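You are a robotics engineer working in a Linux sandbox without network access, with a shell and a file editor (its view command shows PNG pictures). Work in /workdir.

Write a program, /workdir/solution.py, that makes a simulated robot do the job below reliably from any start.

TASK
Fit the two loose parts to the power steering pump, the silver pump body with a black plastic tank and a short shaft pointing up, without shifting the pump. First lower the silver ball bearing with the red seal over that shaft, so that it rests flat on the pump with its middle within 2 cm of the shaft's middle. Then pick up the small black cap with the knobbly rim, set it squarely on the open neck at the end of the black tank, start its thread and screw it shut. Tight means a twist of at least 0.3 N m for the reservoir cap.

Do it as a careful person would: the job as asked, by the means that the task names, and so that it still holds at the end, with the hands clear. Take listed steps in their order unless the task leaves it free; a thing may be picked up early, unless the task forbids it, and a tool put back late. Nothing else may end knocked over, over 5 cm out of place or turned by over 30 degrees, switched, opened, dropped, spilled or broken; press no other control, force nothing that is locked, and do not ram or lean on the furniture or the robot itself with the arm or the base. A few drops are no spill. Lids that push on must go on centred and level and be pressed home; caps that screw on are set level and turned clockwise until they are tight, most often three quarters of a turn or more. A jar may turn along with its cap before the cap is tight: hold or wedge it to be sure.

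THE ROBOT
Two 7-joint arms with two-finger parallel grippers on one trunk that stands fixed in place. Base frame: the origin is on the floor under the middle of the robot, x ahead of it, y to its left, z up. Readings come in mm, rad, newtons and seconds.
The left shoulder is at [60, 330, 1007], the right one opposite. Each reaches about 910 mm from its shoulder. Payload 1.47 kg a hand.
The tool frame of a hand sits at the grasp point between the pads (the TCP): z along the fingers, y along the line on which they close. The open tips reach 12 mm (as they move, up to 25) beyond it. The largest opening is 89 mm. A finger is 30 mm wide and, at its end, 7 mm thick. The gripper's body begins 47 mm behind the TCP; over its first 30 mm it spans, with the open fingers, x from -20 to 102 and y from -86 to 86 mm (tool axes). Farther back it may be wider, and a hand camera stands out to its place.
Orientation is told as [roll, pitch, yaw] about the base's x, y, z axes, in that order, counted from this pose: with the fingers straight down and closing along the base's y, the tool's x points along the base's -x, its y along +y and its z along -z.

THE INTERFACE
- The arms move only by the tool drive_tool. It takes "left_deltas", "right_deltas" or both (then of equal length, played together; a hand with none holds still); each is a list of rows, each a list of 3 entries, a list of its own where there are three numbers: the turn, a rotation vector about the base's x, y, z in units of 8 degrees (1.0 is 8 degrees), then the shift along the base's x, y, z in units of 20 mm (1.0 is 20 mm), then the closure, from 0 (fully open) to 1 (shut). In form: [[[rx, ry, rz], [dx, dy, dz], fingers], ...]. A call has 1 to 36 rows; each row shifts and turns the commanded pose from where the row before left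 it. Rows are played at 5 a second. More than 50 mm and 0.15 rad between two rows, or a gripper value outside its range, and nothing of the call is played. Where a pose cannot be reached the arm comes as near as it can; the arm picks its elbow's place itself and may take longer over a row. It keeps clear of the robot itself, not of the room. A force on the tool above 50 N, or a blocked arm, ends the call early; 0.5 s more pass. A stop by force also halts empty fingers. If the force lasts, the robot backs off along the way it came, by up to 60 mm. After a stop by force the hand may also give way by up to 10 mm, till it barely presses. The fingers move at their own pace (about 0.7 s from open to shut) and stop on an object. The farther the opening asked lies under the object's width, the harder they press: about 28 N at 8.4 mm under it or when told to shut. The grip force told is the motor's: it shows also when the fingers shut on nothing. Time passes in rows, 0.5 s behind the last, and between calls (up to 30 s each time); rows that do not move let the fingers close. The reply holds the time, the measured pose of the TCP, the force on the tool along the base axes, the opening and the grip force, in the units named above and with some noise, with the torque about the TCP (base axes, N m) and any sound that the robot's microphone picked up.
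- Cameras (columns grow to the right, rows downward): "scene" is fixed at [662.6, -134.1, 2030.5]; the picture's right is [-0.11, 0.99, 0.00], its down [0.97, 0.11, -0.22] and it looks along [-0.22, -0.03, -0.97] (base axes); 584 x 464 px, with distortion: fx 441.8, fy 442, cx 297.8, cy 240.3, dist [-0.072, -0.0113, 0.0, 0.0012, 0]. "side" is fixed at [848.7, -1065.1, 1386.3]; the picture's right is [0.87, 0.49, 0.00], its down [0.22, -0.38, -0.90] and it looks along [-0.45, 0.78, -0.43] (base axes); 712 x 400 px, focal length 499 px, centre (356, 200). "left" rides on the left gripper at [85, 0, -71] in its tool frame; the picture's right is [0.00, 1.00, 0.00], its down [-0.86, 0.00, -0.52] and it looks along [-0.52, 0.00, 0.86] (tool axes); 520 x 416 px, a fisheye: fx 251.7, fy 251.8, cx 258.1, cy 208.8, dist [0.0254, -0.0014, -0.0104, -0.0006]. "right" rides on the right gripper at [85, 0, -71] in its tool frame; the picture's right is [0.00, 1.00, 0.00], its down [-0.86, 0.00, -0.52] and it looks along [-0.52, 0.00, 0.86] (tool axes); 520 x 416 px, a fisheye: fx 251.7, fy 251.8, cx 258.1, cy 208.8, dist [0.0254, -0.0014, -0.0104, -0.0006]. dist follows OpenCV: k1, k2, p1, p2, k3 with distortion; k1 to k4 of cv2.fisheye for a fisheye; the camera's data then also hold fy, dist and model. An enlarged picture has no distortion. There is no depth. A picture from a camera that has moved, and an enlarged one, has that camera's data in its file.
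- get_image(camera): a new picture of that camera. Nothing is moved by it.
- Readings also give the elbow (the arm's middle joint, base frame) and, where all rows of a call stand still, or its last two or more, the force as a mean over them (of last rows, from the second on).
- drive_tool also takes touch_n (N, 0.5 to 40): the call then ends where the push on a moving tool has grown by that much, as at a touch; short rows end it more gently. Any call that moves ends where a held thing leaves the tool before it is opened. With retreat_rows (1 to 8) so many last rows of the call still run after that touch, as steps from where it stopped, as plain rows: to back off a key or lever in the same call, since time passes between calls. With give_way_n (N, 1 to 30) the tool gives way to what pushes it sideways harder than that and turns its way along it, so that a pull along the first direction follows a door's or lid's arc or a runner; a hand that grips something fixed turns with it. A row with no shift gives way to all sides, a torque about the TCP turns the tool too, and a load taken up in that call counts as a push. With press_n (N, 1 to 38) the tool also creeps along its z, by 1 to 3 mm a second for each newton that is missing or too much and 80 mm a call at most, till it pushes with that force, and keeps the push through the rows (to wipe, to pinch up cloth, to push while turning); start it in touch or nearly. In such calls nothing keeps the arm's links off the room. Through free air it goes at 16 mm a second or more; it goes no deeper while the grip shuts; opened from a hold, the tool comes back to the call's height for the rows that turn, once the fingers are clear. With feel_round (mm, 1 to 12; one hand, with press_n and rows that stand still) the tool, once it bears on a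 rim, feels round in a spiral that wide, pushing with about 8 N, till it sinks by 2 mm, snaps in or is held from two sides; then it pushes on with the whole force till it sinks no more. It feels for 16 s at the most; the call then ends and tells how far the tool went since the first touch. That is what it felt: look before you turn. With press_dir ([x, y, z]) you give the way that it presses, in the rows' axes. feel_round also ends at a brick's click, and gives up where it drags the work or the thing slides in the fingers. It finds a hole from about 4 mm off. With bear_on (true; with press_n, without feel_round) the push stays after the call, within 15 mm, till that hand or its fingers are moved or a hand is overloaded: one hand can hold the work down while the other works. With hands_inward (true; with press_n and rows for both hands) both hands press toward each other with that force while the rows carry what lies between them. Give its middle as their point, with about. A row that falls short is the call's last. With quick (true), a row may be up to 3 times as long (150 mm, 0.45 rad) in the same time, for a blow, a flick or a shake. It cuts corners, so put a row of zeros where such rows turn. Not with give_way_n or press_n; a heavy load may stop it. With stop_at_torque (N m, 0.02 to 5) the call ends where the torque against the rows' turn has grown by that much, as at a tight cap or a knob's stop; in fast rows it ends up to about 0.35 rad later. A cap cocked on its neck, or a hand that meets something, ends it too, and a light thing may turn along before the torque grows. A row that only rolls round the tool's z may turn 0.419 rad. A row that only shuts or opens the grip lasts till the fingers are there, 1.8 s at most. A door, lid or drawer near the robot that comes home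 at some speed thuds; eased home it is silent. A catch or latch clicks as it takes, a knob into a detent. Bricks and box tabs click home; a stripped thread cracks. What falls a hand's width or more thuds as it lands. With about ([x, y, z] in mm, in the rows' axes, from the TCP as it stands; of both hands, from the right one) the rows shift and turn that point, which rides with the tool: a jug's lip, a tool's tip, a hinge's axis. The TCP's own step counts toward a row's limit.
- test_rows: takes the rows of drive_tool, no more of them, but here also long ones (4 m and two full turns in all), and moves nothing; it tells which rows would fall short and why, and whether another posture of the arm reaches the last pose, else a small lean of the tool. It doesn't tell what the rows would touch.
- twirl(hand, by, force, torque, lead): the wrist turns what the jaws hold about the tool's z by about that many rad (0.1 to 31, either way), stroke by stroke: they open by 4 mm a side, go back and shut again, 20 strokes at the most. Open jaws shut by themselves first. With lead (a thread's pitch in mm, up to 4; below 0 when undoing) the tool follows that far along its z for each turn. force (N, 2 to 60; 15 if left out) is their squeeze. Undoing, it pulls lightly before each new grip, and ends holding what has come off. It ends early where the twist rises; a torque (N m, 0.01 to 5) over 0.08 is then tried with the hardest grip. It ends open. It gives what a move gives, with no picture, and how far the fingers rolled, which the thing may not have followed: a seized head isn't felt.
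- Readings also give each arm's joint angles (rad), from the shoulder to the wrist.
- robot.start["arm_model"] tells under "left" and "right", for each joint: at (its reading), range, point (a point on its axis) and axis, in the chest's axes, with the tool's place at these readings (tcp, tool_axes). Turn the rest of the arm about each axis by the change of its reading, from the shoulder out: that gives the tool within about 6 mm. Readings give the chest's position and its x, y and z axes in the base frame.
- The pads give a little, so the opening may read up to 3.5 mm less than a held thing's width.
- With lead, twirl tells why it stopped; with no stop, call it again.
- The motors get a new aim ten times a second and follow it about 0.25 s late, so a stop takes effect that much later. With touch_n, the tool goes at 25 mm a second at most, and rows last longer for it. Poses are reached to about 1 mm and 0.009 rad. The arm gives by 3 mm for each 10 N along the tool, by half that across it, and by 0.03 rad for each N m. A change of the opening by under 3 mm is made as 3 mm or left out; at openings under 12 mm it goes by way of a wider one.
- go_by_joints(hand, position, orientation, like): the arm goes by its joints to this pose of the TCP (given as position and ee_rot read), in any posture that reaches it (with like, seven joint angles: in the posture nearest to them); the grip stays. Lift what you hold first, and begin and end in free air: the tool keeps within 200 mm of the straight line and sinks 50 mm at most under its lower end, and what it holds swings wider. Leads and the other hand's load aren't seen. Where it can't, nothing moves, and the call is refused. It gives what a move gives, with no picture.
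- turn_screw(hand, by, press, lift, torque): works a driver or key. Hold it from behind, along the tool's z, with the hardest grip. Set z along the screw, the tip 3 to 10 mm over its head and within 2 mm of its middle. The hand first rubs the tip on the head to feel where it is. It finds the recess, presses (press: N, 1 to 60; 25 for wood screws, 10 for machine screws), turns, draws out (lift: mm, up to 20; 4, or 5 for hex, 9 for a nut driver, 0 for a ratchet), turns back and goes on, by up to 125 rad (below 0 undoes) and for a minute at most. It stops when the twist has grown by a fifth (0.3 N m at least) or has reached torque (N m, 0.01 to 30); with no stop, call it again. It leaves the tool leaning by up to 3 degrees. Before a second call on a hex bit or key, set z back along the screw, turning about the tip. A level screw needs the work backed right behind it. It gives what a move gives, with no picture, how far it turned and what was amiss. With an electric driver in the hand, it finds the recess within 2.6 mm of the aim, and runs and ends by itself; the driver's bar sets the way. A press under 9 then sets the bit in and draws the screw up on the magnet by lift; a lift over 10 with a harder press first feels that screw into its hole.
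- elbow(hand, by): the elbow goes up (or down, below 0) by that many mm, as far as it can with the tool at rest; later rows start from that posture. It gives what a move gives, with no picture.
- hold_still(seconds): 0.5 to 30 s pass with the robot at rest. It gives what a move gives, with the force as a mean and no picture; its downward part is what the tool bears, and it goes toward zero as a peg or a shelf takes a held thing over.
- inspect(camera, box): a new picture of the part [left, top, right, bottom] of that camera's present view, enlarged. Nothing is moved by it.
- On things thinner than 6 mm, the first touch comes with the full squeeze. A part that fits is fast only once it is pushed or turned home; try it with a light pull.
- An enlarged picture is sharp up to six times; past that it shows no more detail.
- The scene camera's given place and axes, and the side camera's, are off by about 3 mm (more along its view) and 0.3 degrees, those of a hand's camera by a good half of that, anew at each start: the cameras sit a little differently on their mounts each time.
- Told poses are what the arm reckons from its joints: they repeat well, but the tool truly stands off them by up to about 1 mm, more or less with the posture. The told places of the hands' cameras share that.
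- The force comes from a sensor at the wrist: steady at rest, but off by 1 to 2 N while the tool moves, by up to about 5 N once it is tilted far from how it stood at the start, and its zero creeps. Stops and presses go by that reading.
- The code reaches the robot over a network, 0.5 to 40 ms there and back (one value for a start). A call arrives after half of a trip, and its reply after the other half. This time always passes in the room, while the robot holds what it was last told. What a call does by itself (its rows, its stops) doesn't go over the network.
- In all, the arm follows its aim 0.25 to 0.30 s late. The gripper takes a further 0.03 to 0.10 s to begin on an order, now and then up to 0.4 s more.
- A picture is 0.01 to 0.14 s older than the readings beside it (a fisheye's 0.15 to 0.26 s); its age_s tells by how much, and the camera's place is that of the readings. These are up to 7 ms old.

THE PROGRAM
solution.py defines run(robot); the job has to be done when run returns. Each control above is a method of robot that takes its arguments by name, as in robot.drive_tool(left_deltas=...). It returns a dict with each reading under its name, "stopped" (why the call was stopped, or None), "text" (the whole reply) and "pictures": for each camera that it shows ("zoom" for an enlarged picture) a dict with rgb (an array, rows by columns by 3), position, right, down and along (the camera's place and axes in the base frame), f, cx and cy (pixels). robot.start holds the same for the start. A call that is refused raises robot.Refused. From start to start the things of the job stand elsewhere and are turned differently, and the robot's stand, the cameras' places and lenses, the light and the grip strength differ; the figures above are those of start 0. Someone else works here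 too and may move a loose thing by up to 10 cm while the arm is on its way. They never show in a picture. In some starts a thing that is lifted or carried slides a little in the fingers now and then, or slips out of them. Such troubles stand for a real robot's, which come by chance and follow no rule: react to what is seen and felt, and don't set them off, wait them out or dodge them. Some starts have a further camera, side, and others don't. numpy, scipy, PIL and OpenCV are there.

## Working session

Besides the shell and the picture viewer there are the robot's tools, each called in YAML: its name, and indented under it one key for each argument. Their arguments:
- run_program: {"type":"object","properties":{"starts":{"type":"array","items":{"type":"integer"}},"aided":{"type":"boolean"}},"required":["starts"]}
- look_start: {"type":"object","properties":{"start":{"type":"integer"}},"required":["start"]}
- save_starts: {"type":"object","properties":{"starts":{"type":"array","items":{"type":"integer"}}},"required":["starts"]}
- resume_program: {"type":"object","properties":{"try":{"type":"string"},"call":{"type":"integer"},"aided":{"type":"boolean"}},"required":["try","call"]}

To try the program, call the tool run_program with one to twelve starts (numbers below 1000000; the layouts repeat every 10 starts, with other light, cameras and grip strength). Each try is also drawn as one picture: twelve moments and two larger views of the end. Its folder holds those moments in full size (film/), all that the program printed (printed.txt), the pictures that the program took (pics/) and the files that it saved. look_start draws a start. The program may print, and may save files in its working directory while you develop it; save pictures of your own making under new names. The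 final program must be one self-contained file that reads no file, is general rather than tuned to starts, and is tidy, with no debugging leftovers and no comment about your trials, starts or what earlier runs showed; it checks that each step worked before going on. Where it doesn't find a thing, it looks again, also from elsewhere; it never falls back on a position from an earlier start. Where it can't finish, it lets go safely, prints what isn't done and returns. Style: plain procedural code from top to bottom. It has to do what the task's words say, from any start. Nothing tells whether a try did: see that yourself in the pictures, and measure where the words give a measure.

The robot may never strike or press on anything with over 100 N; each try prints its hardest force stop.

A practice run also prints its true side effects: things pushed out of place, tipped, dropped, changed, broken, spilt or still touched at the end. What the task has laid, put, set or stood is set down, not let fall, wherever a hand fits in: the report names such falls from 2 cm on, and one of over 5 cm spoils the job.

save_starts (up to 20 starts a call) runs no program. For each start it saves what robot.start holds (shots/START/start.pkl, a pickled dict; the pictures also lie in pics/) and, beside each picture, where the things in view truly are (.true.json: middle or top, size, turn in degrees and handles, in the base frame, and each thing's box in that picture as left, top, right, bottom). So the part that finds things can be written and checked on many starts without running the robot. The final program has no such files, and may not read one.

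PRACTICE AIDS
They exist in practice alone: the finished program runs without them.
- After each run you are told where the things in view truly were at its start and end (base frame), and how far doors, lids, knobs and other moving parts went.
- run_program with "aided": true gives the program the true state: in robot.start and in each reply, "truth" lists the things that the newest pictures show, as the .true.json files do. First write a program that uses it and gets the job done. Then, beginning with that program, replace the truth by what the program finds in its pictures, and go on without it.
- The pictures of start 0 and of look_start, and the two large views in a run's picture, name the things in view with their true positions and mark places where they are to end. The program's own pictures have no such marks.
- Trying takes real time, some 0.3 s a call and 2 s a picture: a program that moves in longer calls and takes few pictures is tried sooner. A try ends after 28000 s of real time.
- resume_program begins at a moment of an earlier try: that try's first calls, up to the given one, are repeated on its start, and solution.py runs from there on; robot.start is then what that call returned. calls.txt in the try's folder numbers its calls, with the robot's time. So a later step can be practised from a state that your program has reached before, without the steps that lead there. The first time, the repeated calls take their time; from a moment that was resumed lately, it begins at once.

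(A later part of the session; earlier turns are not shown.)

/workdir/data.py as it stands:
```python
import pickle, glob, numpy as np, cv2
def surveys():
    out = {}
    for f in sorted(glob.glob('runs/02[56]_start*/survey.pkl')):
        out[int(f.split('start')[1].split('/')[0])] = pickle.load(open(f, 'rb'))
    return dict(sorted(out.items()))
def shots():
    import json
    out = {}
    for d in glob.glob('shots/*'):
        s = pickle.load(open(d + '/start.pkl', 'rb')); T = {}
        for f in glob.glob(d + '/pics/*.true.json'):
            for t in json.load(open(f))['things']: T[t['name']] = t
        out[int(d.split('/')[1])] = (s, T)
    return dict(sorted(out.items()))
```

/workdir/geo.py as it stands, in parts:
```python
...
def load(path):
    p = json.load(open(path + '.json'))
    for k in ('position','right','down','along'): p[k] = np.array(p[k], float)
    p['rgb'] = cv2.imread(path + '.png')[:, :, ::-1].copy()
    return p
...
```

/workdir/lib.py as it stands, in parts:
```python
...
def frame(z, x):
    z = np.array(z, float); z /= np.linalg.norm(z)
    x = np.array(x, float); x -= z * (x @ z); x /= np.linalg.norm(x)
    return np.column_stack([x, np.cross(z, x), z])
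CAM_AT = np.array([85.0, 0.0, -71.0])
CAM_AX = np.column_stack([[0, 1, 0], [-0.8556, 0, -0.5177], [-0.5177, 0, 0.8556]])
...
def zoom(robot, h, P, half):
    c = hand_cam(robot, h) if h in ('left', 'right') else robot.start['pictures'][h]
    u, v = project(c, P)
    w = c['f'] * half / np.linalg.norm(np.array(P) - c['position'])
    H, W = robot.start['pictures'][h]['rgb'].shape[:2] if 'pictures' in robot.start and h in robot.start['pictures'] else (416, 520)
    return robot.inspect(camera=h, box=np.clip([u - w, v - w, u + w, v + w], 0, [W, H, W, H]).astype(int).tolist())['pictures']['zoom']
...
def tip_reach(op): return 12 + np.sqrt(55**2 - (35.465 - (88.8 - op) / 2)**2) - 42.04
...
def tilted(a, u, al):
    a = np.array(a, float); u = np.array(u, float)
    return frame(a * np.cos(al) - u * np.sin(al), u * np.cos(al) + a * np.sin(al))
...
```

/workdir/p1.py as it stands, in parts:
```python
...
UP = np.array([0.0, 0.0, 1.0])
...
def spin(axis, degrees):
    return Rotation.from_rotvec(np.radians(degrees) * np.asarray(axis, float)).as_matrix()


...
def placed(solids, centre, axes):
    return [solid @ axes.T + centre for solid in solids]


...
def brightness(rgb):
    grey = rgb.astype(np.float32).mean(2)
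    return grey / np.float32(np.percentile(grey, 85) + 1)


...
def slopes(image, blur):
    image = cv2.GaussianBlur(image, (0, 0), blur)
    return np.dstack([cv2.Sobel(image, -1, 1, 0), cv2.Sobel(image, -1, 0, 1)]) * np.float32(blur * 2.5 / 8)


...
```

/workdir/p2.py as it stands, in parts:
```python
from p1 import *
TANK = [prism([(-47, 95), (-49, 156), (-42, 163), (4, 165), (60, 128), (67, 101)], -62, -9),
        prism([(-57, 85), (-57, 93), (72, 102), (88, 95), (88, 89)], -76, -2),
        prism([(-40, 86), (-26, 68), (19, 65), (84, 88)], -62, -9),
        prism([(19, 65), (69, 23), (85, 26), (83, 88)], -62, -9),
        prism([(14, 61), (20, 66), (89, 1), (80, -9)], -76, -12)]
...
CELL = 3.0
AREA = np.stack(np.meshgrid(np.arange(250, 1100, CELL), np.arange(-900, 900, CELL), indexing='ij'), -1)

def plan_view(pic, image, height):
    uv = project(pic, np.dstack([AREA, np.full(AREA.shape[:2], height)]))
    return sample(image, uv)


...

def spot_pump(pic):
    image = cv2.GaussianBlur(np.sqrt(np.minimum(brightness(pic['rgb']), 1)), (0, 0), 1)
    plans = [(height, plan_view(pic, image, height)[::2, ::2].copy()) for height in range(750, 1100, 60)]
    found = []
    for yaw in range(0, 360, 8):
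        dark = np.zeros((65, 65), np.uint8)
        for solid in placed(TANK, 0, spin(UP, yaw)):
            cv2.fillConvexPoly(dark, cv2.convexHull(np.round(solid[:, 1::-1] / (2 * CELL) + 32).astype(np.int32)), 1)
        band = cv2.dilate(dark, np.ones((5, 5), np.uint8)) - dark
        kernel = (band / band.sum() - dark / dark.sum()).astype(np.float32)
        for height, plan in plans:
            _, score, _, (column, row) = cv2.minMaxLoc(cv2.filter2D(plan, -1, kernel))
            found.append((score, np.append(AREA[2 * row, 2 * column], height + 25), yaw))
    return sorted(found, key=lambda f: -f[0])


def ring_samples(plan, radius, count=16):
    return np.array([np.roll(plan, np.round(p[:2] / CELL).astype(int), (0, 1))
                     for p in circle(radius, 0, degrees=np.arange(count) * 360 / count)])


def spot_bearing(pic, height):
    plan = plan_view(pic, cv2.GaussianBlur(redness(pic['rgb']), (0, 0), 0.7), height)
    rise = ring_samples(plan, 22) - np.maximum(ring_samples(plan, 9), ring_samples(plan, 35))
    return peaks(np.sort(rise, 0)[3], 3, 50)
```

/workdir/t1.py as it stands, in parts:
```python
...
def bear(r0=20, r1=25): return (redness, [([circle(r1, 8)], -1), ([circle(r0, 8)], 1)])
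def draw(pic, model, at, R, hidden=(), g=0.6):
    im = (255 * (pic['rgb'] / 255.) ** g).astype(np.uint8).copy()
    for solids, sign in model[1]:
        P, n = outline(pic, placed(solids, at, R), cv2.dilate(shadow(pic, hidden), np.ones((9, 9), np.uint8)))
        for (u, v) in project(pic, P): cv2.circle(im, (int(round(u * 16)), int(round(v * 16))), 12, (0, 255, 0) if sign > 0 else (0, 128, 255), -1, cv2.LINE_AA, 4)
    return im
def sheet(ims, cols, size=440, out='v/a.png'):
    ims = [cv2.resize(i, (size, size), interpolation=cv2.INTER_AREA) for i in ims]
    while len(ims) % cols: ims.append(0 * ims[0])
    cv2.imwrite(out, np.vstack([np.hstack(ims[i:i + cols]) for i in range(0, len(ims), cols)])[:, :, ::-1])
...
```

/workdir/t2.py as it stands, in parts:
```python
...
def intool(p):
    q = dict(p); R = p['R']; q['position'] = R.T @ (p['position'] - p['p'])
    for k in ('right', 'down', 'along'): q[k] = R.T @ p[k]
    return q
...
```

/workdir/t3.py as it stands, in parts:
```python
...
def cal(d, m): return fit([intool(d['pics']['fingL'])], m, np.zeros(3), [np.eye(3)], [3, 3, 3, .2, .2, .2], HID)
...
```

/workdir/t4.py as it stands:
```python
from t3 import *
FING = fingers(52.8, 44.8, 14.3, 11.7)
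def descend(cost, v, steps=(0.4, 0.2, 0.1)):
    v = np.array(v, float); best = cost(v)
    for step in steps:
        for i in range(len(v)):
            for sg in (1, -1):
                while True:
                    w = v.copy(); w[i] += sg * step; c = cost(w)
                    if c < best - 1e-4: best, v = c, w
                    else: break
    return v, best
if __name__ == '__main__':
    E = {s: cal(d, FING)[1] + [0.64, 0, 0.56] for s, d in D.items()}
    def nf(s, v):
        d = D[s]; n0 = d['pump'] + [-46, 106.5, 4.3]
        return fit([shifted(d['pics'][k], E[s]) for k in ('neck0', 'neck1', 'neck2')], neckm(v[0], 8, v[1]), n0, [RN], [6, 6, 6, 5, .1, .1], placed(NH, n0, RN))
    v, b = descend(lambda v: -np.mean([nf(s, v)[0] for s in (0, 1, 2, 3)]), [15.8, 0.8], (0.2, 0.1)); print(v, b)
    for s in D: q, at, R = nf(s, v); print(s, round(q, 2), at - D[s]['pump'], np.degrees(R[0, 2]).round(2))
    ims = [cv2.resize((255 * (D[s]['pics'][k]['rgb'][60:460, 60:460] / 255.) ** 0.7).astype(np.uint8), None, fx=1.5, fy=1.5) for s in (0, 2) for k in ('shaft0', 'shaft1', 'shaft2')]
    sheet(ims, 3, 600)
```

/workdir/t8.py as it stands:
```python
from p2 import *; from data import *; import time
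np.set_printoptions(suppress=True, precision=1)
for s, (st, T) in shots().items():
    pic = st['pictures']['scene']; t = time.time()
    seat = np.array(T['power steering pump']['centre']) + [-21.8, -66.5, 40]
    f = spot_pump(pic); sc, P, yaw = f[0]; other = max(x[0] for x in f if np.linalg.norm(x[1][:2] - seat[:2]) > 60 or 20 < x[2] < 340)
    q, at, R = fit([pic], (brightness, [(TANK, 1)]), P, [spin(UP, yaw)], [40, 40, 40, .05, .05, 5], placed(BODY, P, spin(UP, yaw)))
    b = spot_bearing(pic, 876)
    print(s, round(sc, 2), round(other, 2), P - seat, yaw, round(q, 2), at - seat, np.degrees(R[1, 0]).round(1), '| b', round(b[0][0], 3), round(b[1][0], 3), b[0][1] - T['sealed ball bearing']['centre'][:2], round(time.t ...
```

```bash
cd /workdir; python3 - <<'EOF'
s=open('p2.py').read()
a=s.index('def spot_pump'); b=s.index('def ring_samples')
s=s[:a]+'''def spot_pump(pic):
    image = np.log(brightness(pic['rgb']) + 0.1)
    heights = range(750, 1100, 50)
    fields = [slopes(plan_view(pic, image, height), 2.0)[::2, ::2] @ [1, 1j] for height in heights]
    fields = fft.fft2([field / (np.abs(field) + 0.3) for field in fields])
    found = []
    for yaw in range(0, 360, 8):
        shape = np.ones(AREA.shape[:2], np.float32)
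        for solid in placed(TANK, 0, spin(UP, yaw)):
            cv2.fillConvexPoly(shape, cv2.convexHull(np.round(solid[:, 1::-1] / CELL + 80).astype(np.int32)), 0)
        edges = np.roll(slopes(shape, 1.5)[::2, ::2] @ [1, 1j], (-40, -40), (0, 1))
        scores = fft.ifft2(fields * fft.fft2(edges).conj()).real / np.abs(edges).sum()
        level, row, column = np.unravel_index(scores.argmax(), scores.shape)
        found.append((scores.max(), np.append(AREA[2 * row, 2 * column], heights[level] + 20), yaw))
    return sorted(found, key=lambda f: -f[0])


'''+s[b:]
s=s.replace('from p1 import *','from p1 import *\nfrom scipy import fft').replace('np.arange(250, 1100, CELL)','np.arange(240, 1104, CELL)')
open('p2.py','w').write(s)
s=open('t8.py').read()
s=s.replace(", '| b', round(b[0][0], 3), round(b[1][0], 3), b[0][1] - T['sealed ball bearing']['centre'][:2]","").replace("    b = spot_bearing(pic, 876)\n","")
open('t8.py','w').write(s)
EOF
timeout 300 python3 -u t8.py
```

```text
0 0.58 0.4 [-2.2 -3.5 30. ] 0 0.66 [0.9 1.6 9.5] 0.9 1.5
1 0.57 0.41 [  3.8 -11.5  80. ] 0 0.65 [-2.5 -6.9 25.6] -0.2 0.8
2 0.57 0.44 [ 11.8 -17.5  80. ] 0 0.65 [ 2.  -9.1 26.7] -0.6 0.8
3 0.56 0.38 [-2.2  4.5 30. ] 0 0.62 [-4.  -0.  -1.7] 0.2 0.8
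4 0.55 0.42 [-2.2 -5.5 30. ] 0 0.62 [-2.4 -5.5 24.6] 0.7 0.8
5 0.56 0.47 [-12.2  -3.5  30. ] 0 0.66 [-6.   1.   8.5] 0.6 0.7
6 0.58 0.39 [  5.8 -17.5  80. ] 0 0.64 [ 3.2 -9.5 22.7] 0.5 0.8
7 0.59 0.42 [ 11.8 -27.5  80. ] 0 0.57 [ 0.4 -7.  21.3] -0.2 0.8
8 0.57 0.39 [ 15.8 -11.5  80. ] 0 0.6 [13.   1.  15.9] 0.2 0.8
9 0.58 0.39 [ -4.2 -17.5  80. ] 0 0.64 [-1.3 -5.9 22.8] 0.4 0.7
10 0.58 0.4 [ -2.2 -27.5  80. ] 0 0.6 [-5.7 -5.5 28.6] -0.3 0.7
11 0.59 0.39 [ -8.2 -11.5  30. ] 0 0.63 [-4.5 -2.5 -2.1] 1.0 0.8
12 0.58 0.41 [ -0.2 -29.5  80. ] 0 0.64 [ -5.1 -12.4  28.1] -0.5 0.8
13 0.55 0.38 [-8.2 -1.5 80. ] 0 0.64 [-2.1  1.3 21.3] 0.8 0.9
14 0.58 0.47 [ -2.2 -17.5  30. ] 0 0.65 [-0.4 -8.   1.5] 0.9 1.0
15 0.56 0.38 [-6.2 -9.5 30. ] 0 0.61 [-3.1 -7.5  8.7] 0.7 0.9
16 0.6 0.47 [ 17.8 -23.5  80. ] 0 0.56 [ 5.1 -4.8 14. ] -0.4 0.8
17 0.56 0.43 [-6.2 -3.5 80. ] 352 0.63 [-4.9 -3.4 29.4] -1.1 0.8
18 0.6 0.46 [ 15.8 -35.5  80. ] 0 0.57 [  3.4 -13.6  26. ] -0.4 0.8
19 0.56 0.38 [-4.2  0.5 30. ] 0 0.65 [-3.1 -0.6 26.6] -0.3 0.8
20 0.55 0.41 [ 3.8  8.5 80. ] 0 0.58 [-1.6 -1.9 25.1] -0.9 0.8
21 0.57 0.38 [-8.2 -5.5 30. ] 0 0.61 [-5.1  4.1  3.7] 0.5 0.7
22 0.56 0.41 [ -6.2 -11.5  80. ] 352 0.61 [-7.5 -8.7 14.3] -0.5 0.8
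23 0.55 0.46 [-2.2  4.5 30. ] 0 0.61 [ -0.2  -3.9 -10.3] 0.6 0.8
24 0.57 0.4 [ -2.2 -11.5  80. ] 0 0.65 [-2.  -6.7 28.2] 0.6 0.8
25 0.56 0.4 [ 5.8 -3.5 80. ] 0 0.64 [ 4.4 -1.2 20.8] 0.2 0.8
26 0.62 0.44 [ 11.8 -29.5  80. ] 0 0.65 [ 0.1 -4.6 17.6] 0.0 0.8
27 0.58 0.38 [ -6.2 -15.5  30. ] 0 0.69 [-3.2 -9.2 10.4] 0.8 0.8
28 0.59 0.44 [  9.8 -11.5  80. ] 0 0.63 [ 2.6 -4.4 22.4] 0.4 0.8
29 0.57 0.42 [-22.2 -23.5  80. ] 0 0.65 [-6.8 -6.1 12.2] 0.8 0.8
30 0.59 0.39 [  3.8 -27.5  80. ] 0 0.59 [ 0.5 -7.9 27. ] 0.0 0.8
31 0.59 0.44 [  3.8 -29.5  80. ] 0 0.59 [ 0.8 -9.5 20.2] -0.7 0.8
32 0.59 0.41 [ 11.8 -23.5  80. ] 0 0.62 [ 0.4  0.8 16.1] -0.5 0.8
33 0.57 0.38 [-8.2 -1.5 30. ] 0 0.62 [-8.5  2.2 11.9] 1.0 0.8
34 0.58 0.46 [  9.8 -29.5  80. ] 0 0.6 [  0.3 -12.1  31.8] -1.0 0.8
35 0.55 0.41 [-6.2  2.5 30. ] 0 0.64 [-0.9  2.1 15.3] 0.8 0.8
36 0.57 0.5 [ -0.2 -41.5  80. ] 0 0.59 [ -2.4 -14.8  21.8] -0.0 0.8
37 0.59 0.42 [  5.8 -21.5  80. ] 0 0.62 [-1.1 -2.7 22.7] -0.6 0.8
38 0.59 0.4 [ 15.8 -23.5  80. ] 0 0.6 [ 5.5 -7.  14. ] -0.1 0.9
39 0.56 0.38 [ -4.2 -11.5  80. ] 0 0.67 [-1.5 -7.5 27.2] 0.7 0.8
```

```bash
cd /workdir; cat runs/016_start1/calls.txt | sed -n 28,38p | cut -c1-200; cat runs/016_start1/pics/033_zoom.json | tr -d ' \n'; echo; grep -h -A6 "grip" runs/016_start{1,2,3}/printed.txt | grep -v "^--" | cut -c1-150 | grep -E "grip|lift|turned" | head -20; python3 - <<'EOF'
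from data import *
np.set_printoptions(suppress=True, precision=0, linewidth=200)
S=shots()
print(np.array([s[0]['pictures']['scene']['position'] for s in S.values()]).T)
print(np.array([s[0]['left_position'] for s in S.values()]).T[:, :10]); print(np.array([s[0]['right_position'] for s in S.values()]).T[:, :10])
print([k for k,s in S.items() if 'side' not in s[0]['pictures']])
print(S[0][0].keys()); print(S[0][0]['pictures']['left'].keys()); print(S[0][0]['arm_model']['left'])
EOF
```

```text
28 33.0 s inspect
29 36.4 s drive_tool
30 36.4 s inspect
31 38.0 s drive_tool
32 39.5 s drive_tool
33 42.5 s drive_tool
34 44.2 s drive_tool
35 45.3 s drive_tool
36 46.3 s drive_tool
37 48.5 s drive_tool
38 50.0 s drive_tool
{"position":[619.9,156.5,962.3],"right":[-1.0,0.0012,0.0021],"down":[0.0024,0.5572,0.8304],"along":[-0.0002,0.8304,-0.5572],"f":754.4,"cx":260.2,"cy":156.4,"age_s":0.24}
   grip 9.4 [-4.2  1.  16.8] [595.0, -277.0, 868.0] 0 61.7 [-0.7, 0.4, -0.1] None []
   lift 10.6 [-3.8  1.  16.8] [595.0, -277.0, 893.0] 0 61.7 [-0.9, 0.3, -2.2] None []
   grip 31.8 [ 2.9 -0.2 21.9] [620.0, 270.0, 868.0] 1 43.9 [0.2, 0.3, -1.1] None []
   lift 33.0 [ 2.9  0.2 22. ] [620.0, 270.0, 913.0] 1 43.9 [-0.1, 0.4, -1.0] None []
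   turned 36.4 [ 3.4 -0.1 23. ] [650.0, 177.0, 909.0] 90 43.9 [-2.7, 0.6, -0.3] None []
   grip 8.9 [-3.3  0.  17.2] [565.0, -406.0, 868.0] 0 61.9 [-0.3, -0.3, 0.7] None []
   lift 10.0 [-3.  -0.1 17.8] [565.0, -406.0, 893.0] 0 61.9 [-0.3, -0.4, -1.5] None []
   grip 30.3 [ 3.4 -0.4 21.8] [570.0, 270.0, 867.0] 0 43.9 [0.2, 0.1, -0.2] None []
   lift 31.5 [ 3.6 -0.8 21.7] [570.0, 270.0, 912.0] 0 43.9 [0.2, 0.4, -0.2] None []
   turned 34.7 [ 3.4 -0.6 22.5] [602.0, 177.0, 910.0] 90 43.9 [-0.7, -0.5, 0.7] None []
   grip 9.4 [-3.2 -0.  17.3] [586.0, -156.0, 868.0] 0 61.7 [0.5, -0.2, 0.0] None []
   lift 10.6 [-3.8 -0.4 16.9] [585.0, -156.0, 893.0] 0 61.7 [0.5, -0.2, -2.0] None []
   grip 32.2 [ 3.3 -0.1 22.1] [620.0, 320.0, 868.0] 1 43.9 [-0.1, 0.2, 0.1] None []
   lift 33.4 [ 3.5  0.4 22.3] [620.0, 319.0, 913.0] 1 43.9 [-0.3, -0.1, -0.6] None []
   turned 36.6 [ 3.2  0.2 22.8] [650.0, 229.0, 910.0] 90 43.9 [0.0, 0.7, 0.2] None []
[[ 663.  777.  810.  746.  690.  435.  737.  804.  744.  712.  722.  637.  694.  612.  642.  679.  808.  755.  890.  678.  752.  681.  769.  692.  728.  709.  798.  640.  859.  541.  733.  738.
   814.  679.  840.  604.  710.  769.  822.  731.]
 [-134.  -64. -120.  170.   -4. -134. -140. -333. -104. -186. -390. -165. -246.   49. -204.  -90. -215.  -36. -339.  151.  126. -217.    0.  212.  -42.  -24. -287. -259. -105. -240. -356. -269.
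  -248.   -5. -338.   -1. -398. -284. -163.  -76.]
 [2030. 1978. 1969. 1789. 1982. 1896. 1997. 1956. 1912. 2034. 2009. 1849. 1997. 1818. 1826. 1889. 1877. 1968. 1947. 2001. 1951. 1832. 1894. 1791. 1979. 1882. 1864. 1995. 1973. 2047. 1993. 1986.
  1862. 1807. 1950. 1896. 1979. 1965. 1886. 2019.]]
[[ 368.  359.  383.  353.  372.  316.  370.  382.  361.  369.]
 [ 133.  156.   82.  170.  123.   55.  129.   88.  153.  131.]
 [1203. 1186. 1201. 1128. 1212. 1226. 1116. 1196. 1141. 1217.]]
[[ 309.  339.  326.  377.  348.  383.  324.  312.  332.  329.]
 [-644. -617. -630. -107. -608. -260. -630. -641. -208. -626.]
 [1193. 1122. 1118. 1187. 1155. 1123. 1152. 1164. 1174. 1182.]]
[]
dict_keys(['stopped', 'text', 'time_s', 'left_position', 'left_ee_rot', 'left_force', 'left_torque', 'left_opening', 'left_grip_force', 'left_joint angles', 'left_elbow', 'right_position', 'right_ee_rot', 'right_force', 'right_torque', 'right_opening', 'right_grip_force', 'right_joint angles', 'right_elbow', 'chest position', 'chest axes', 'pictures', 'arm_model'])
dict_keys(['position', 'right', 'down', 'along', 'f', 'cx', 'cy', 'fy', 'dist', 'model', 'age_s', 'rgb'])
{'at': [0.90844, -0.28972, -0.25761, 1.64009, -0.0747, 1.78006, -2.4953], 'range': [[-3.05433, 3.05433], [-2.02458, 2.05949], [-3.05433, 3.05433], [-0.05236, 3.15905], [-3.05433, 3.05433], [-1.65806, 3.10669], [-3.05433, 3.05433]], 'point': [[60.0, 330.0, 0.0], [60.0, 330.0, 0.0], [8.5, 396.0, 280.8], [49.0, 365.9, 295.3], [307.1, 178.7, 442.5], [307.1, 178.7, 442.5], [367.9, 132.9, 345.7]], 'axis': [[0.0, 0.0, -1.0], [0.7885, 0.615, 0.0], [0.1757, -0.2253, -0.9583], [0.6123, 0.7872, -0.0728], [-0.7811, 0.5882, -0.2093], [0.6015, 0.7989, 0.0002], [-0.0013, 0.0008, 1.0]], 'slides': [False, False, False, False, False, False, False], 'tcp': [368.1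, 132.8, 195.9], 'tool_axes': [[-1.0, -0.001, -0.0013], [-0.001, 1.0, -0.0008], [0.0013, -0.0008, -1.0]]}
```

```bash
cd /workdir; cat > t9.py <<'EOF'
from t4 import *
import geo, glob
from lib import CAM_AT, CAM_AX, tip_reach
def hand_solids(op):
    t = tip_reach(op)
    return [box(-15.5, 15.5, s * op / 2, s * (op / 2 + 14), t - 70, t) for s in (-1, 1)]
ims = []
for s in (1, 2, 3, 4, 5):
    e = cal(D[s], FING)[1] + [0.64, 0, 0.56]
    for f in sorted(glob.glob(f'runs/016_start{s}/pics/*zoom.png'))[-2:]:
        p = geo.load(f[:-4]); A = np.column_stack([p['right'], p['down'], p['along']])
        # zoom axes are turned from the camera's: recover the tool from the known pose instead
        lean = 25 if p['position'][2] > 950 and abs(p['along'][2]) < 0.7 else None
        a = np.array([0, -1., 0]); from lib import tilted
        R = tilted([0, 0, -1], a, np.radians(25)) if lean else spin(a, -25) @ tilted(a, UP, np.radians(25))
        p['R'] = R; p['p'] = p['position'] - R @ [85.1, 0, -70.5]
        q = intool(p); q['position'] = q['position'] - e
        out = []
        for c0, phi in (([3.1, 0, 22], 25), ([8, 0, 26], 25), ([0, 0, 30], 45)):
            sc, at, Rc = fit([q], CAP, np.array(c0, float), [spin([0, 1, 0], phi + d) @ spin(UP, k) for d in (0, -20, 20) for k in (0, 15, 30)], [8, .7, 8, 1, 15, 30], hand_solids(43.9))
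            out += [round(sc, 2), at, np.degrees(np.arctan2(Rc[0, 2], Rc[2, 2])).round(1)]
        print(s, *out); ims.append(draw(q, CAP, at, Rc, hand_solids(43.9)))
sheet(ims[:8], 4)
EOF
time python3 t9.py
```

```text
1 0.76 [ 2.15 -0.58 23.14] 25.6 0.76 [ 2.15 -0.58 23.15] 25.6 0.76 [ 2.1  -0.59 23.2 ] 25.5
1 0.75 [ 2.06 -0.73 23.36] 25.5 0.75 [ 2.06 -0.73 23.36] 25.5 0.74 [ 1.97 -0.74 23.47] 25.4
2 0.72 [ 2.04  0.11 22.32] 25.6 0.72 [ 2.03  0.11 22.33] 25.6 0.73 [ 1.98  0.12 22.39] 25.6
2 0.77 [ 2.53 -0.4  22.94] 25.9 0.77 [ 2.54 -0.4  22.92] 25.9 0.78 [ 2.57 -0.39 22.88] 26.0
3 0.74 [ 3.33  0.38 23.01] 25.6 0.75 [ 3.37  0.38 22.96] 25.7 0.75 [ 3.32  0.37 23.02] 25.6
3 0.77 [ 3.42 -0.18 23.47] 25.6 0.77 [ 3.42 -0.18 23.47] 25.6 0.78 [ 3.37 -0.18 23.53] 25.5
4 0.73 [ 2.42  0.36 23.04] 25.7 0.74 [ 2.41  0.36 23.05] 25.7 0.73 [ 2.41  0.35 23.05] 25.7
4 0.76 [ 2.37  0.09 23.21] 25.6 0.76 [ 2.36  0.1  23.22] 25.6 0.76 [ 2.27  0.07 23.33] 25.5
5 0.73 [ 2.86  0.55 22.2 ] 25.6 0.72 [ 2.87  0.55 22.19] 25.6 0.72 [ 2.76  0.56 22.32] 25.5
5 0.74 [ 2.94 -0.64 22.75] 25.5 0.74 [ 2.93 -0.64 22.76] 25.5 0.74 [ 2.95 -0.65 22.74] 25.5
real	0m15.959s
user	0m13.929s
sys	0m2.096s
```

View /workdir/v/a.png

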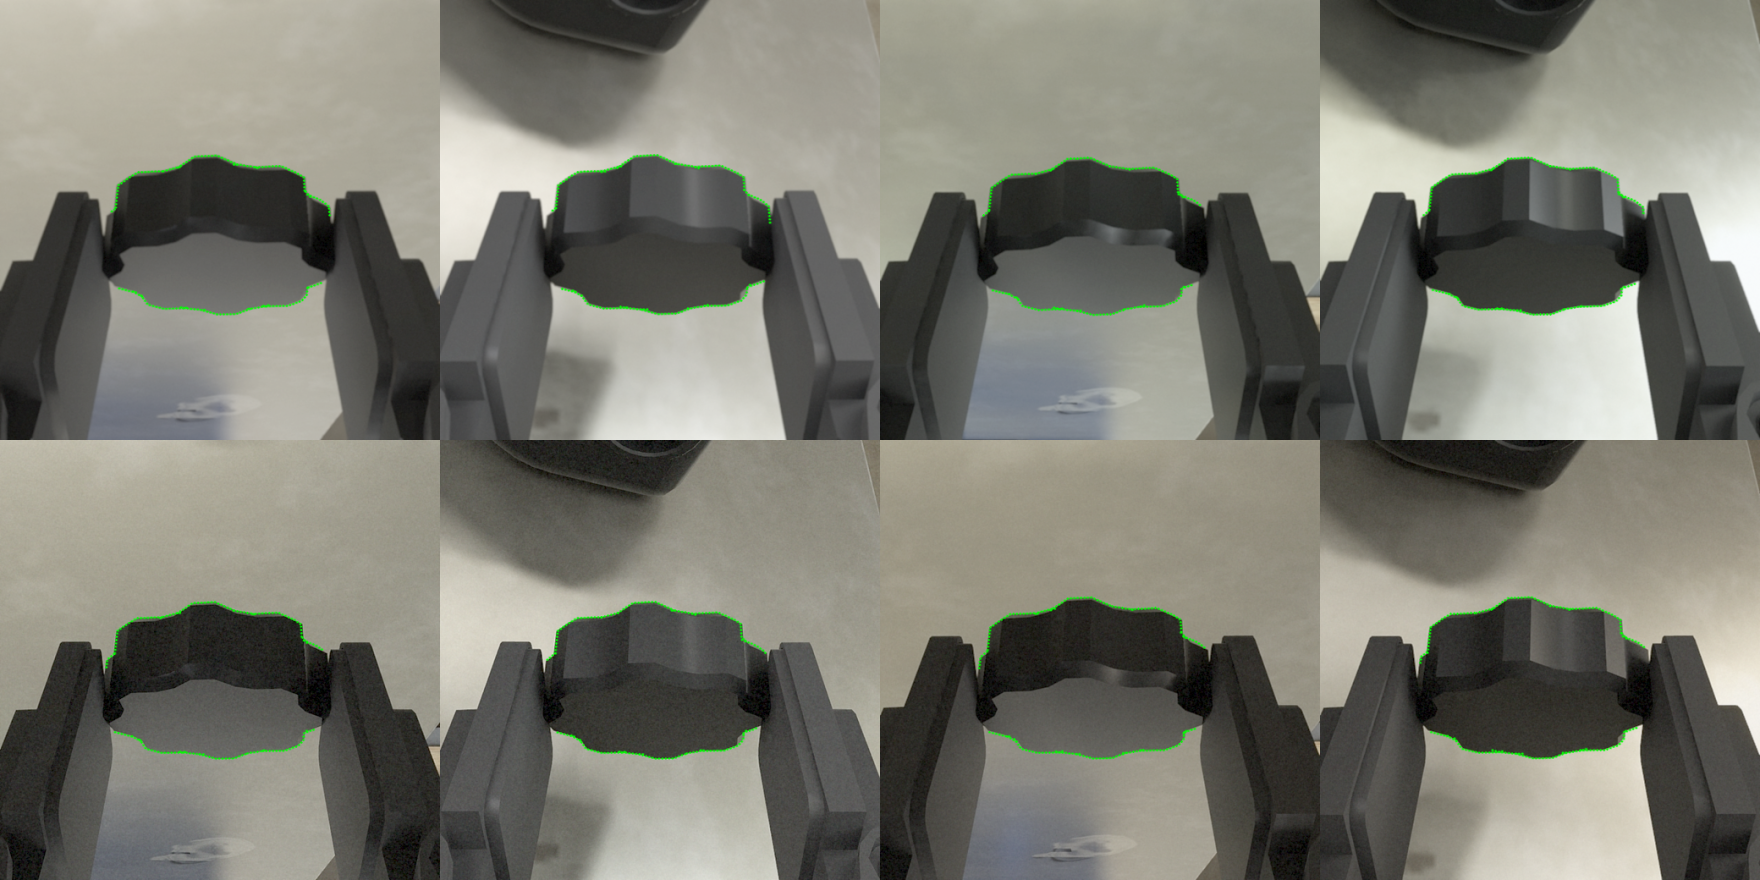

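```bash
cd /workdir; cat > t10.py <<'EOF'
from data import *
np.set_printoptions(suppress=True, precision=0)
SH = {'left': np.array([60., 330, 1007]), 'right': np.array([60., -330, 1007])}
def stretch(h, p, R):
    v = R.T @ (p - SH[h]) - [0, 0, 247]
    return np.hypot(np.hypot(v[0], v[1]) - 76, v[2])
for s, d in surveys().items():
    print(s, {k: round(stretch(p['h'], p['p'], p['R'])) for k, p in d['pics'].items() if k in ('neck2', 'b_hi', 'pumpR', 'pumpL', 'neck0')})
print({s: T['power steering pump']['centre'][:2] for s, (st, T) in shots().items() if s < 10})
EOF
python3 t10.py; cat > t11.py <<'EOF'
from t4 import *
v, b = descend(lambda v: -np.mean([fit([d['pics']['b0']], bear(v[0], 25), d['b'], [np.eye(3)], [12, 12, 12, .1, .1, 1])[0] for d in list(D.values())[:4]]), [19.1], (0.1, 0.05)); print(v, b)
EOF
python3 t11.py
```

```text
0 {'pumpR': 568, 'b_hi': 544, 'pumpL': 631, 'neck0': 566, 'neck2': 648}
1 {'pumpR': 586, 'b_hi': 407, 'pumpL': 626, 'neck0': 558, 'neck2': 648}
2 {'pumpR': 549, 'b_hi': 385, 'pumpL': 582, 'neck0': 511, 'neck2': 635}
3 {'pumpR': 607, 'b_hi': 418, 'pumpL': 624, 'neck0': 555, 'neck2': 649}
4 {'pumpR': 586, 'b_hi': 514, 'pumpL': 625, 'neck0': 559, 'neck2': 649}
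5 {'pumpR': 530, 'b_hi': 386, 'pumpL': 587, 'neck0': 519, 'neck2': 642}
6 {'pumpR': 549, 'b_hi': 396, 'pumpL': 582, 'neck0': 511, 'neck2': 633}
7 {'pumpR': 531, 'b_hi': 470, 'pumpL': 586, 'neck0': 520, 'neck2': 641}
{0: [696.0, -56.0], 1: [696.0, -6.0], 2: [646.0, -6.0], 3: [696.0, 44.0], 4: [696.0, -6.0], 5: [646.0, -56.0], 6: [646.0, -6.0], 7: [646.0, -56.0], 8: [696.0, -6.0], 9: [746.0, -6.0]}
[19.15] -0.9195229544680614
```

Create /workdir/main.py:
```python
"""Lowers the ball bearing over the power steering pump's shaft, then screws the cap onto its tank.

Lengths are in mm and angles in degrees. A pose is a point and a matrix whose columns are the axes.
Things are spotted in a wide picture, then measured by fitting their outlines to enlarged ones.
"""
import cv2
import numpy as np
from scipy import fft
from scipy.spatial import ConvexHull
from scipy.spatial.transform import Rotation

X, Y, Z = np.eye(3)
ZERO = np.zeros(3)
HANDS = ('left', 'right')

# The newest readings, and what has been measured of the cameras and the pump.
known = {}


# ---------------------------------------------------------------- geometry

def unit(vector):
    return vector / np.linalg.norm(vector)


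def distance(a, b):
    return float(np.linalg.norm(a - b))


def turned(axis, angle):
    return Rotation.from_rotvec(np.radians(angle) * np.asarray(axis, float)).as_matrix()


def azimuth(vector):
    return np.degrees(np.arctan2(vector[1], vector[0]))


def wrapped(angle):
    return (angle + 180) % 360 - 180


def circle(radius, z=0.0, x=0.0, y=0.0, angles=np.arange(0, 360, 7.5)):
    angles = np.radians(angles)
    return np.column_stack([x + radius * np.cos(angles), y + radius * np.sin(angles), np.full(len(angles), z)])


def prism(corners, low, high):
    return np.array([(corner[0], corner[1], z) for corner in corners for z in (low, high)], float)


def box(x0, x1, y0, y1, z0, z1):
    return prism([(x0, y0), (x0, y1), (x1, y0), (x1, y1)], z0, z1)


def post(radius, low, high):
    return prism(circle(radius, angles=np.arange(0, 360, 30)), low, high)


def placed(solids, centre, axes):
    return [solid @ axes.T + centre for solid in solids]


# ---------------------------------------------------------------- pictures

def project(pic, points):
    """The pixels at which points of the base frame show."""
    seen = (points - np.array(pic['position'])) @ np.array([pic['right'], pic['down'], pic['along']]).T
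    x, y, z = seen[..., 0], seen[..., 1], seen[..., 2]
    k = pic.get('dist')
    if pic.get('model') == 'fisheye':
        r = np.hypot(x, y) + 1e-9
        t = np.minimum(np.arctan2(r, z), 1.5)
        scale = t * (1 + k[0] * t**2 + k[1] * t**4 + k[2] * t**6 + k[3] * t**8) / r
        u, v = x * scale, y * scale
    else:
        u, v = x / np.maximum(z, 5), y / np.maximum(z, 5)
        if k is not None:
            r2 = np.minimum(u * u + v * v, 1.5)
            scale = 1 + k[0] * r2 + k[1] * r2**2 + k[4] * r2**3
            u, v = (u * scale + 2 * k[2] * u * v + k[3] * (r2 + 2 * u * u),
                    v * scale + 2 * k[3] * u * v + k[2] * (r2 + 2 * v * v))
    return np.stack([pic['f'] * u + pic['cx'], pic.get('fy', pic['f']) * v + pic['cy']], -1)


def sample(image, pixels):
    pixels = pixels.astype(np.float32)
    return cv2.remap(image, pixels[..., 0], pixels[..., 1], cv2.INTER_LINEAR)


def brightness(rgb):
    grey = rgb.astype(np.float32).mean(2)
    return grey / np.float32(np.percentile(grey, 85) + 1)


def redness(rgb):
    colour = rgb.astype(np.float32) + 8
    colour /= colour[brightness(rgb) > 0.7].mean(0)
    return (colour[..., 0] - colour[..., 1:].max(2)) / (colour[..., 0] + 0.2)


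def slopes(image, blur):
    image = cv2.GaussianBlur(image, (0, 0), blur)
    return np.dstack([cv2.Sobel(image, -1, 1, 0), cv2.Sobel(image, -1, 0, 1)]) * np.float32(blur * 2.5 / 8)


def silhouette(pic, solids):
    mask = np.zeros(pic['rgb'].shape[:2], np.uint8)
    for solid in solids:
        cv2.fillConvexPoly(mask, cv2.convexHull(np.round(project(pic, solid)).astype(np.int32)), 1)
    return mask


# ---------------------------------------------------------------- shapes
# A model names the image in which it shows, and lists its outlines: each is a union of convex
# solids, with +1 where the image rises across it outwards and -1 where it falls.

# The pump: its origin is where the bearing rests on the shaft, and its neck points along y.
SEAT_HEIGHT, SHAFT_TOP = 80.0, 30.0
NECK = np.array([-24.2, 172.6, -36.0])
TANK_TOP = np.array([40.0, 72.0, -7.0])
TANK = [prism([(-47, 95), (-49, 156), (-42, 163), (4, 165), (60, 128), (67, 101)], -62, -9),
        prism([(-57, 85), (-57, 93), (72, 102), (88, 95), (88, 89)], -76, -2),
        prism([(-40, 86), (-26, 68), (19, 65), (84, 88)], -62, -9),
        prism([(19, 65), (69, 23), (85, 26), (83, 88)], -62, -9),
        prism([(14, 61), (20, 66), (89, 1), (80, -9)], -76, -12)]
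BODY = [prism([(-16, 41), (11, 60), (57, 1), (36, -16)], -80, -14), box(45, 68, -28, 5, -60, -35),
        post(48, -80, -18), post(20, -18, 0), post(10, 0, SHAFT_TOP), box(-40, -8, 160, 173, -52, -20)]
EARS = [(-25.5, 32.0), (-26.8, -23.6), (28.3, -28.0)]
TANK_MODEL = brightness, [(TANK, 1)]
SHAFT_MODEL = brightness, [([circle(15)] + [circle(4.1, -18.5, *ear) for ear in EARS], 1),
                           ([circle(18.1)] + [circle(7.8, -18.5, *ear) for ear in EARS], -1)]

# The neck alone: its origin is in the mouth, and z points into the tank.
NECK_MODEL = brightness, [([np.vstack([circle(15.1), circle(15.8, 0.7), circle(15.8, 8)])], 1)]
NECK_ROOT = [box(-60, 60, -60, 60, 6.5, 60)]

# The loose parts: the origin is in the middle, and z points to the face that goes on the pump.
# A slant is the angle from the tool's z to the held part's z; each comes with a cost of using it.
LOBES = np.array([-16.9, -5.6, 5.6, 16.9, 163.1, 174.4, 185.6, 196.9])
CAP_SLICES = [(LOBES + angle, np.array([19.3, 21.9, 21.9, 19.3] * 2)) for angle in (0, 45, 90, 135)]
CAP_SLICES.append((np.add.outer(np.arange(0, 360, 45), [-16.9, 16.9]).ravel(), 19.3))
CAP_SOLIDS = [np.vstack([circle(radii - bevel, z, angles=angles)
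                         for bevel, z in ((1.5, -7.5), (0, -6), (0, 6), (1.5, 7.5))])
              for angles, radii in CAP_SLICES]
CAP = {'name': 'cap', 'model': (brightness, [(CAP_SOLIDS, 1)]), 'width': 43.6, 'height': 15.0,
       'spins': (0, 15, 30), 'slants': {25: 0, 33: 1, -15: 6, -65: 8}}
BEARING = {'name': 'bearing', 'model': (redness, [([circle(25, -7.3)], -1), ([circle(19.15, -7.3)], 1)]),
           'width': 62.0, 'height': 16.0, 'spins': (0,), 'slants': {-15: 0, -28: 1, 15: 2}}

# The hand, in its tool frame.
OPEN, SHUT = 88.8, 0.0
REST_AXES = np.diag([-1.0, 1.0, -1.0])
LENS = np.array([85.0, 0.0, -71.0])
LENS_AXES = np.array([[0, 1, 0], [-0.856, 0, -0.518], [-0.518, 0, 0.856]])
FINGERS_MODEL = brightness, [([solid * (1, side, 1) for side in (-1, 1) for solid in (
    box(-14.5, 14.5, 46.2, 52.8, -25, 11.5), box(-14.6, 14.6, 44.8, 46.2, -25, 11.2))], 1)]
FINGER_ROOTS = [solid * (1, side, 1) for side in (-1, 1)
                for solid in (box(-25, 25, 50, 70, -45, -6), box(-25, 0, 35, 60, -45, -20))]
FULL_STRETCH = 640.0

SWING = 24.0
TIGHT, ENOUGH = 0.55, 0.42

CELL = 3.0
AREA = np.stack(np.meshgrid(np.arange(240, 1104, CELL), np.arange(-900, 900, CELL), indexing='ij'), -1)


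def fingertip(opening):
    """How far the fingers reach beyond the TCP; they swing forward as they close."""
    return np.sqrt(55**2 - (opening / 2 - 8.9)**2) - 30


def hand_solids(opening):
    tip, half = fingertip(opening), opening / 2
    finger = [box(-15, 15, half, half + 9, tip - 45, tip), box(-15, 15, half, half + 42, -77, tip - 38)]
    return [solid * (1, side, 1) for side in (-1, 1) for solid in finger] + [
        box(-20, 20, -62, 62, -77, -47), box(20, 102, -25, 25, -110, -47), box(-45, 45, -62, 62, -200, -77)]


def hand_points(opening):
    grids = [np.meshgrid(*(np.linspace(low, high, int((high - low) / 14) + 2)
                           for low, high in zip(solid.min(0), solid.max(0)))) for solid in hand_solids(opening)]
    return np.vstack([np.reshape(grid, (3, -1)).T for grid in grids])


# ---------------------------------------------------------------- fitting a model to pictures

def outline(pic, solids, covered):
    """Points along the outline of the solids as the picture shows it, and its outward normals there."""
    hulls = [solid[cv2.convexHull(project(pic, solid).astype(np.float32), returnPoints=False).ravel()]
             for solid in solids]
    starts, ends = np.vstack(hulls), np.vstack([np.roll(hull, -1, 0) for hull in hulls])
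    runs = project(pic, ends) - project(pic, starts)
    lengths = np.linalg.norm(runs, axis=1)
    walked = np.cumsum(lengths)
    marks = np.linspace(0.01, 0.999, int(np.clip(walked[-1] / 4, 20, 900))) * walked[-1]
    edge = np.searchsorted(walked, marks)
    points = ends[edge] + (starts - ends)[edge] * ((walked[edge] - marks) / lengths[edge])[:, None]
    normals = runs[edge][:, ::-1] * [1, -1] / lengths[edge, None]
    clear = (1 - (silhouette(pic, solids) | covered)).astype(np.float32)
    shown = sample(clear, (project(pic, points) + 2.5 * normals)[None])[0] > 0.6
    return points[shown], normals[shown]


def best_shift(coarse, pixels, normals, spread):
    """The shift in the picture that lays a whole outline on the most edges."""
    reach = int(min(spread, 80)) + 1
    size = 2 * reach + 1
    field = cv2.copyMakeBorder(coarse, reach, reach, reach, reach, cv2.BORDER_CONSTANT)
    score = np.zeros((size, size), np.float32)
    cells = np.clip(pixels / 3, 0, np.array(coarse.shape[1::-1]) - 1).astype(int)
    for (u, v), (across, down) in zip(cells[::2], normals[::2].astype(np.float32)):
        score += field[v:v + size, u:u + size, 0] * across + field[v:v + size, u:u + size, 1] * down
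    steps = 3.0 * np.arange(-reach, reach + 1)
    score *= np.exp(-(steps[:, None]**2 + steps**2) / (40 * spread**2))
    v, u = np.unravel_index(score.argmax(), score.shape)
    return np.array([steps[u], steps[v]])


def nearest_edges(fine, pixels, normals, reach):
    """How far along each normal the picture's edge lies, and a weight from 0 to 1 for it."""
    steps = np.arange(-reach - 1, reach + 1.1, 0.5)
    found = sample(fine, pixels[:, None] + steps[:, None] * normals[:, None])
    rise = np.einsum('ijk,ik->ij', found, normals)
    askew = np.abs(np.einsum('ijk,ik->ij', found, normals[:, ::-1] * [1, -1]))
    peak = (rise[:, 1:-1] >= rise[:, :-2]) & (rise[:, 1:-1] > rise[:, 2:])
    merit = peak * (rise - askew)[:, 1:-1] * np.exp(-0.5 * (steps[1:-1] / reach)**2)
    each, best = np.arange(len(pixels)), merit.argmax(1) + 1
    before, top, after = rise[each, best - 1], rise[each, best], rise[each, best + 1]
    miss = steps[best] + np.clip(0.25 * (before - after) / np.minimum(before - 2 * top + after, -1e-6), -1, 1)
    return miss, np.clip(merit.max(1) / 0.08, 0, 1) / (1 + (2 * miss / reach)**2)


def fit(pics, model, centre, guesses, slack, hidden=()):
    """The share of the model's outline that lies on edges at its best pose, and that pose.

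    It starts from centre with each of the axes in guesses. slack tells how far these may be off:
    along the base's x, y and z, and about the model's own. Edges on hidden solids are left out.
    """
    channel, outlines = model
    slack = np.array(slack, float)
    views = []
    for pic in pics:
        image = channel(pic['rgb'])
        coarse = slopes(cv2.resize(image, None, fx=1 / 3, fy=1 / 3, interpolation=cv2.INTER_AREA), 1.0)
        coarse /= np.linalg.norm(coarse, axis=2, keepdims=True) + 0.15
        views.append((pic, coarse, slopes(image, 1.2), cv2.dilate(silhouette(pic, hidden), np.ones((9, 9), np.uint8))))
    best = 0.0, centre, guesses[0]
    for guess in guesses:
        change = np.zeros(6)
        for reach in (None, 18, 14, 10, 7, 5, 4, 3, 2, 2):
            middle, axes = centre + change[:3], guess @ turned([*change[3:5], 0], 1) @ turned(Z, change[5])
            equations = []
            for pic, coarse, fine, covered in views:
                traced = [(*outline(pic, placed(solids, middle, axes), covered), sign) for solids, sign in outlines]
                points = np.vstack([points for points, _, _ in traced])
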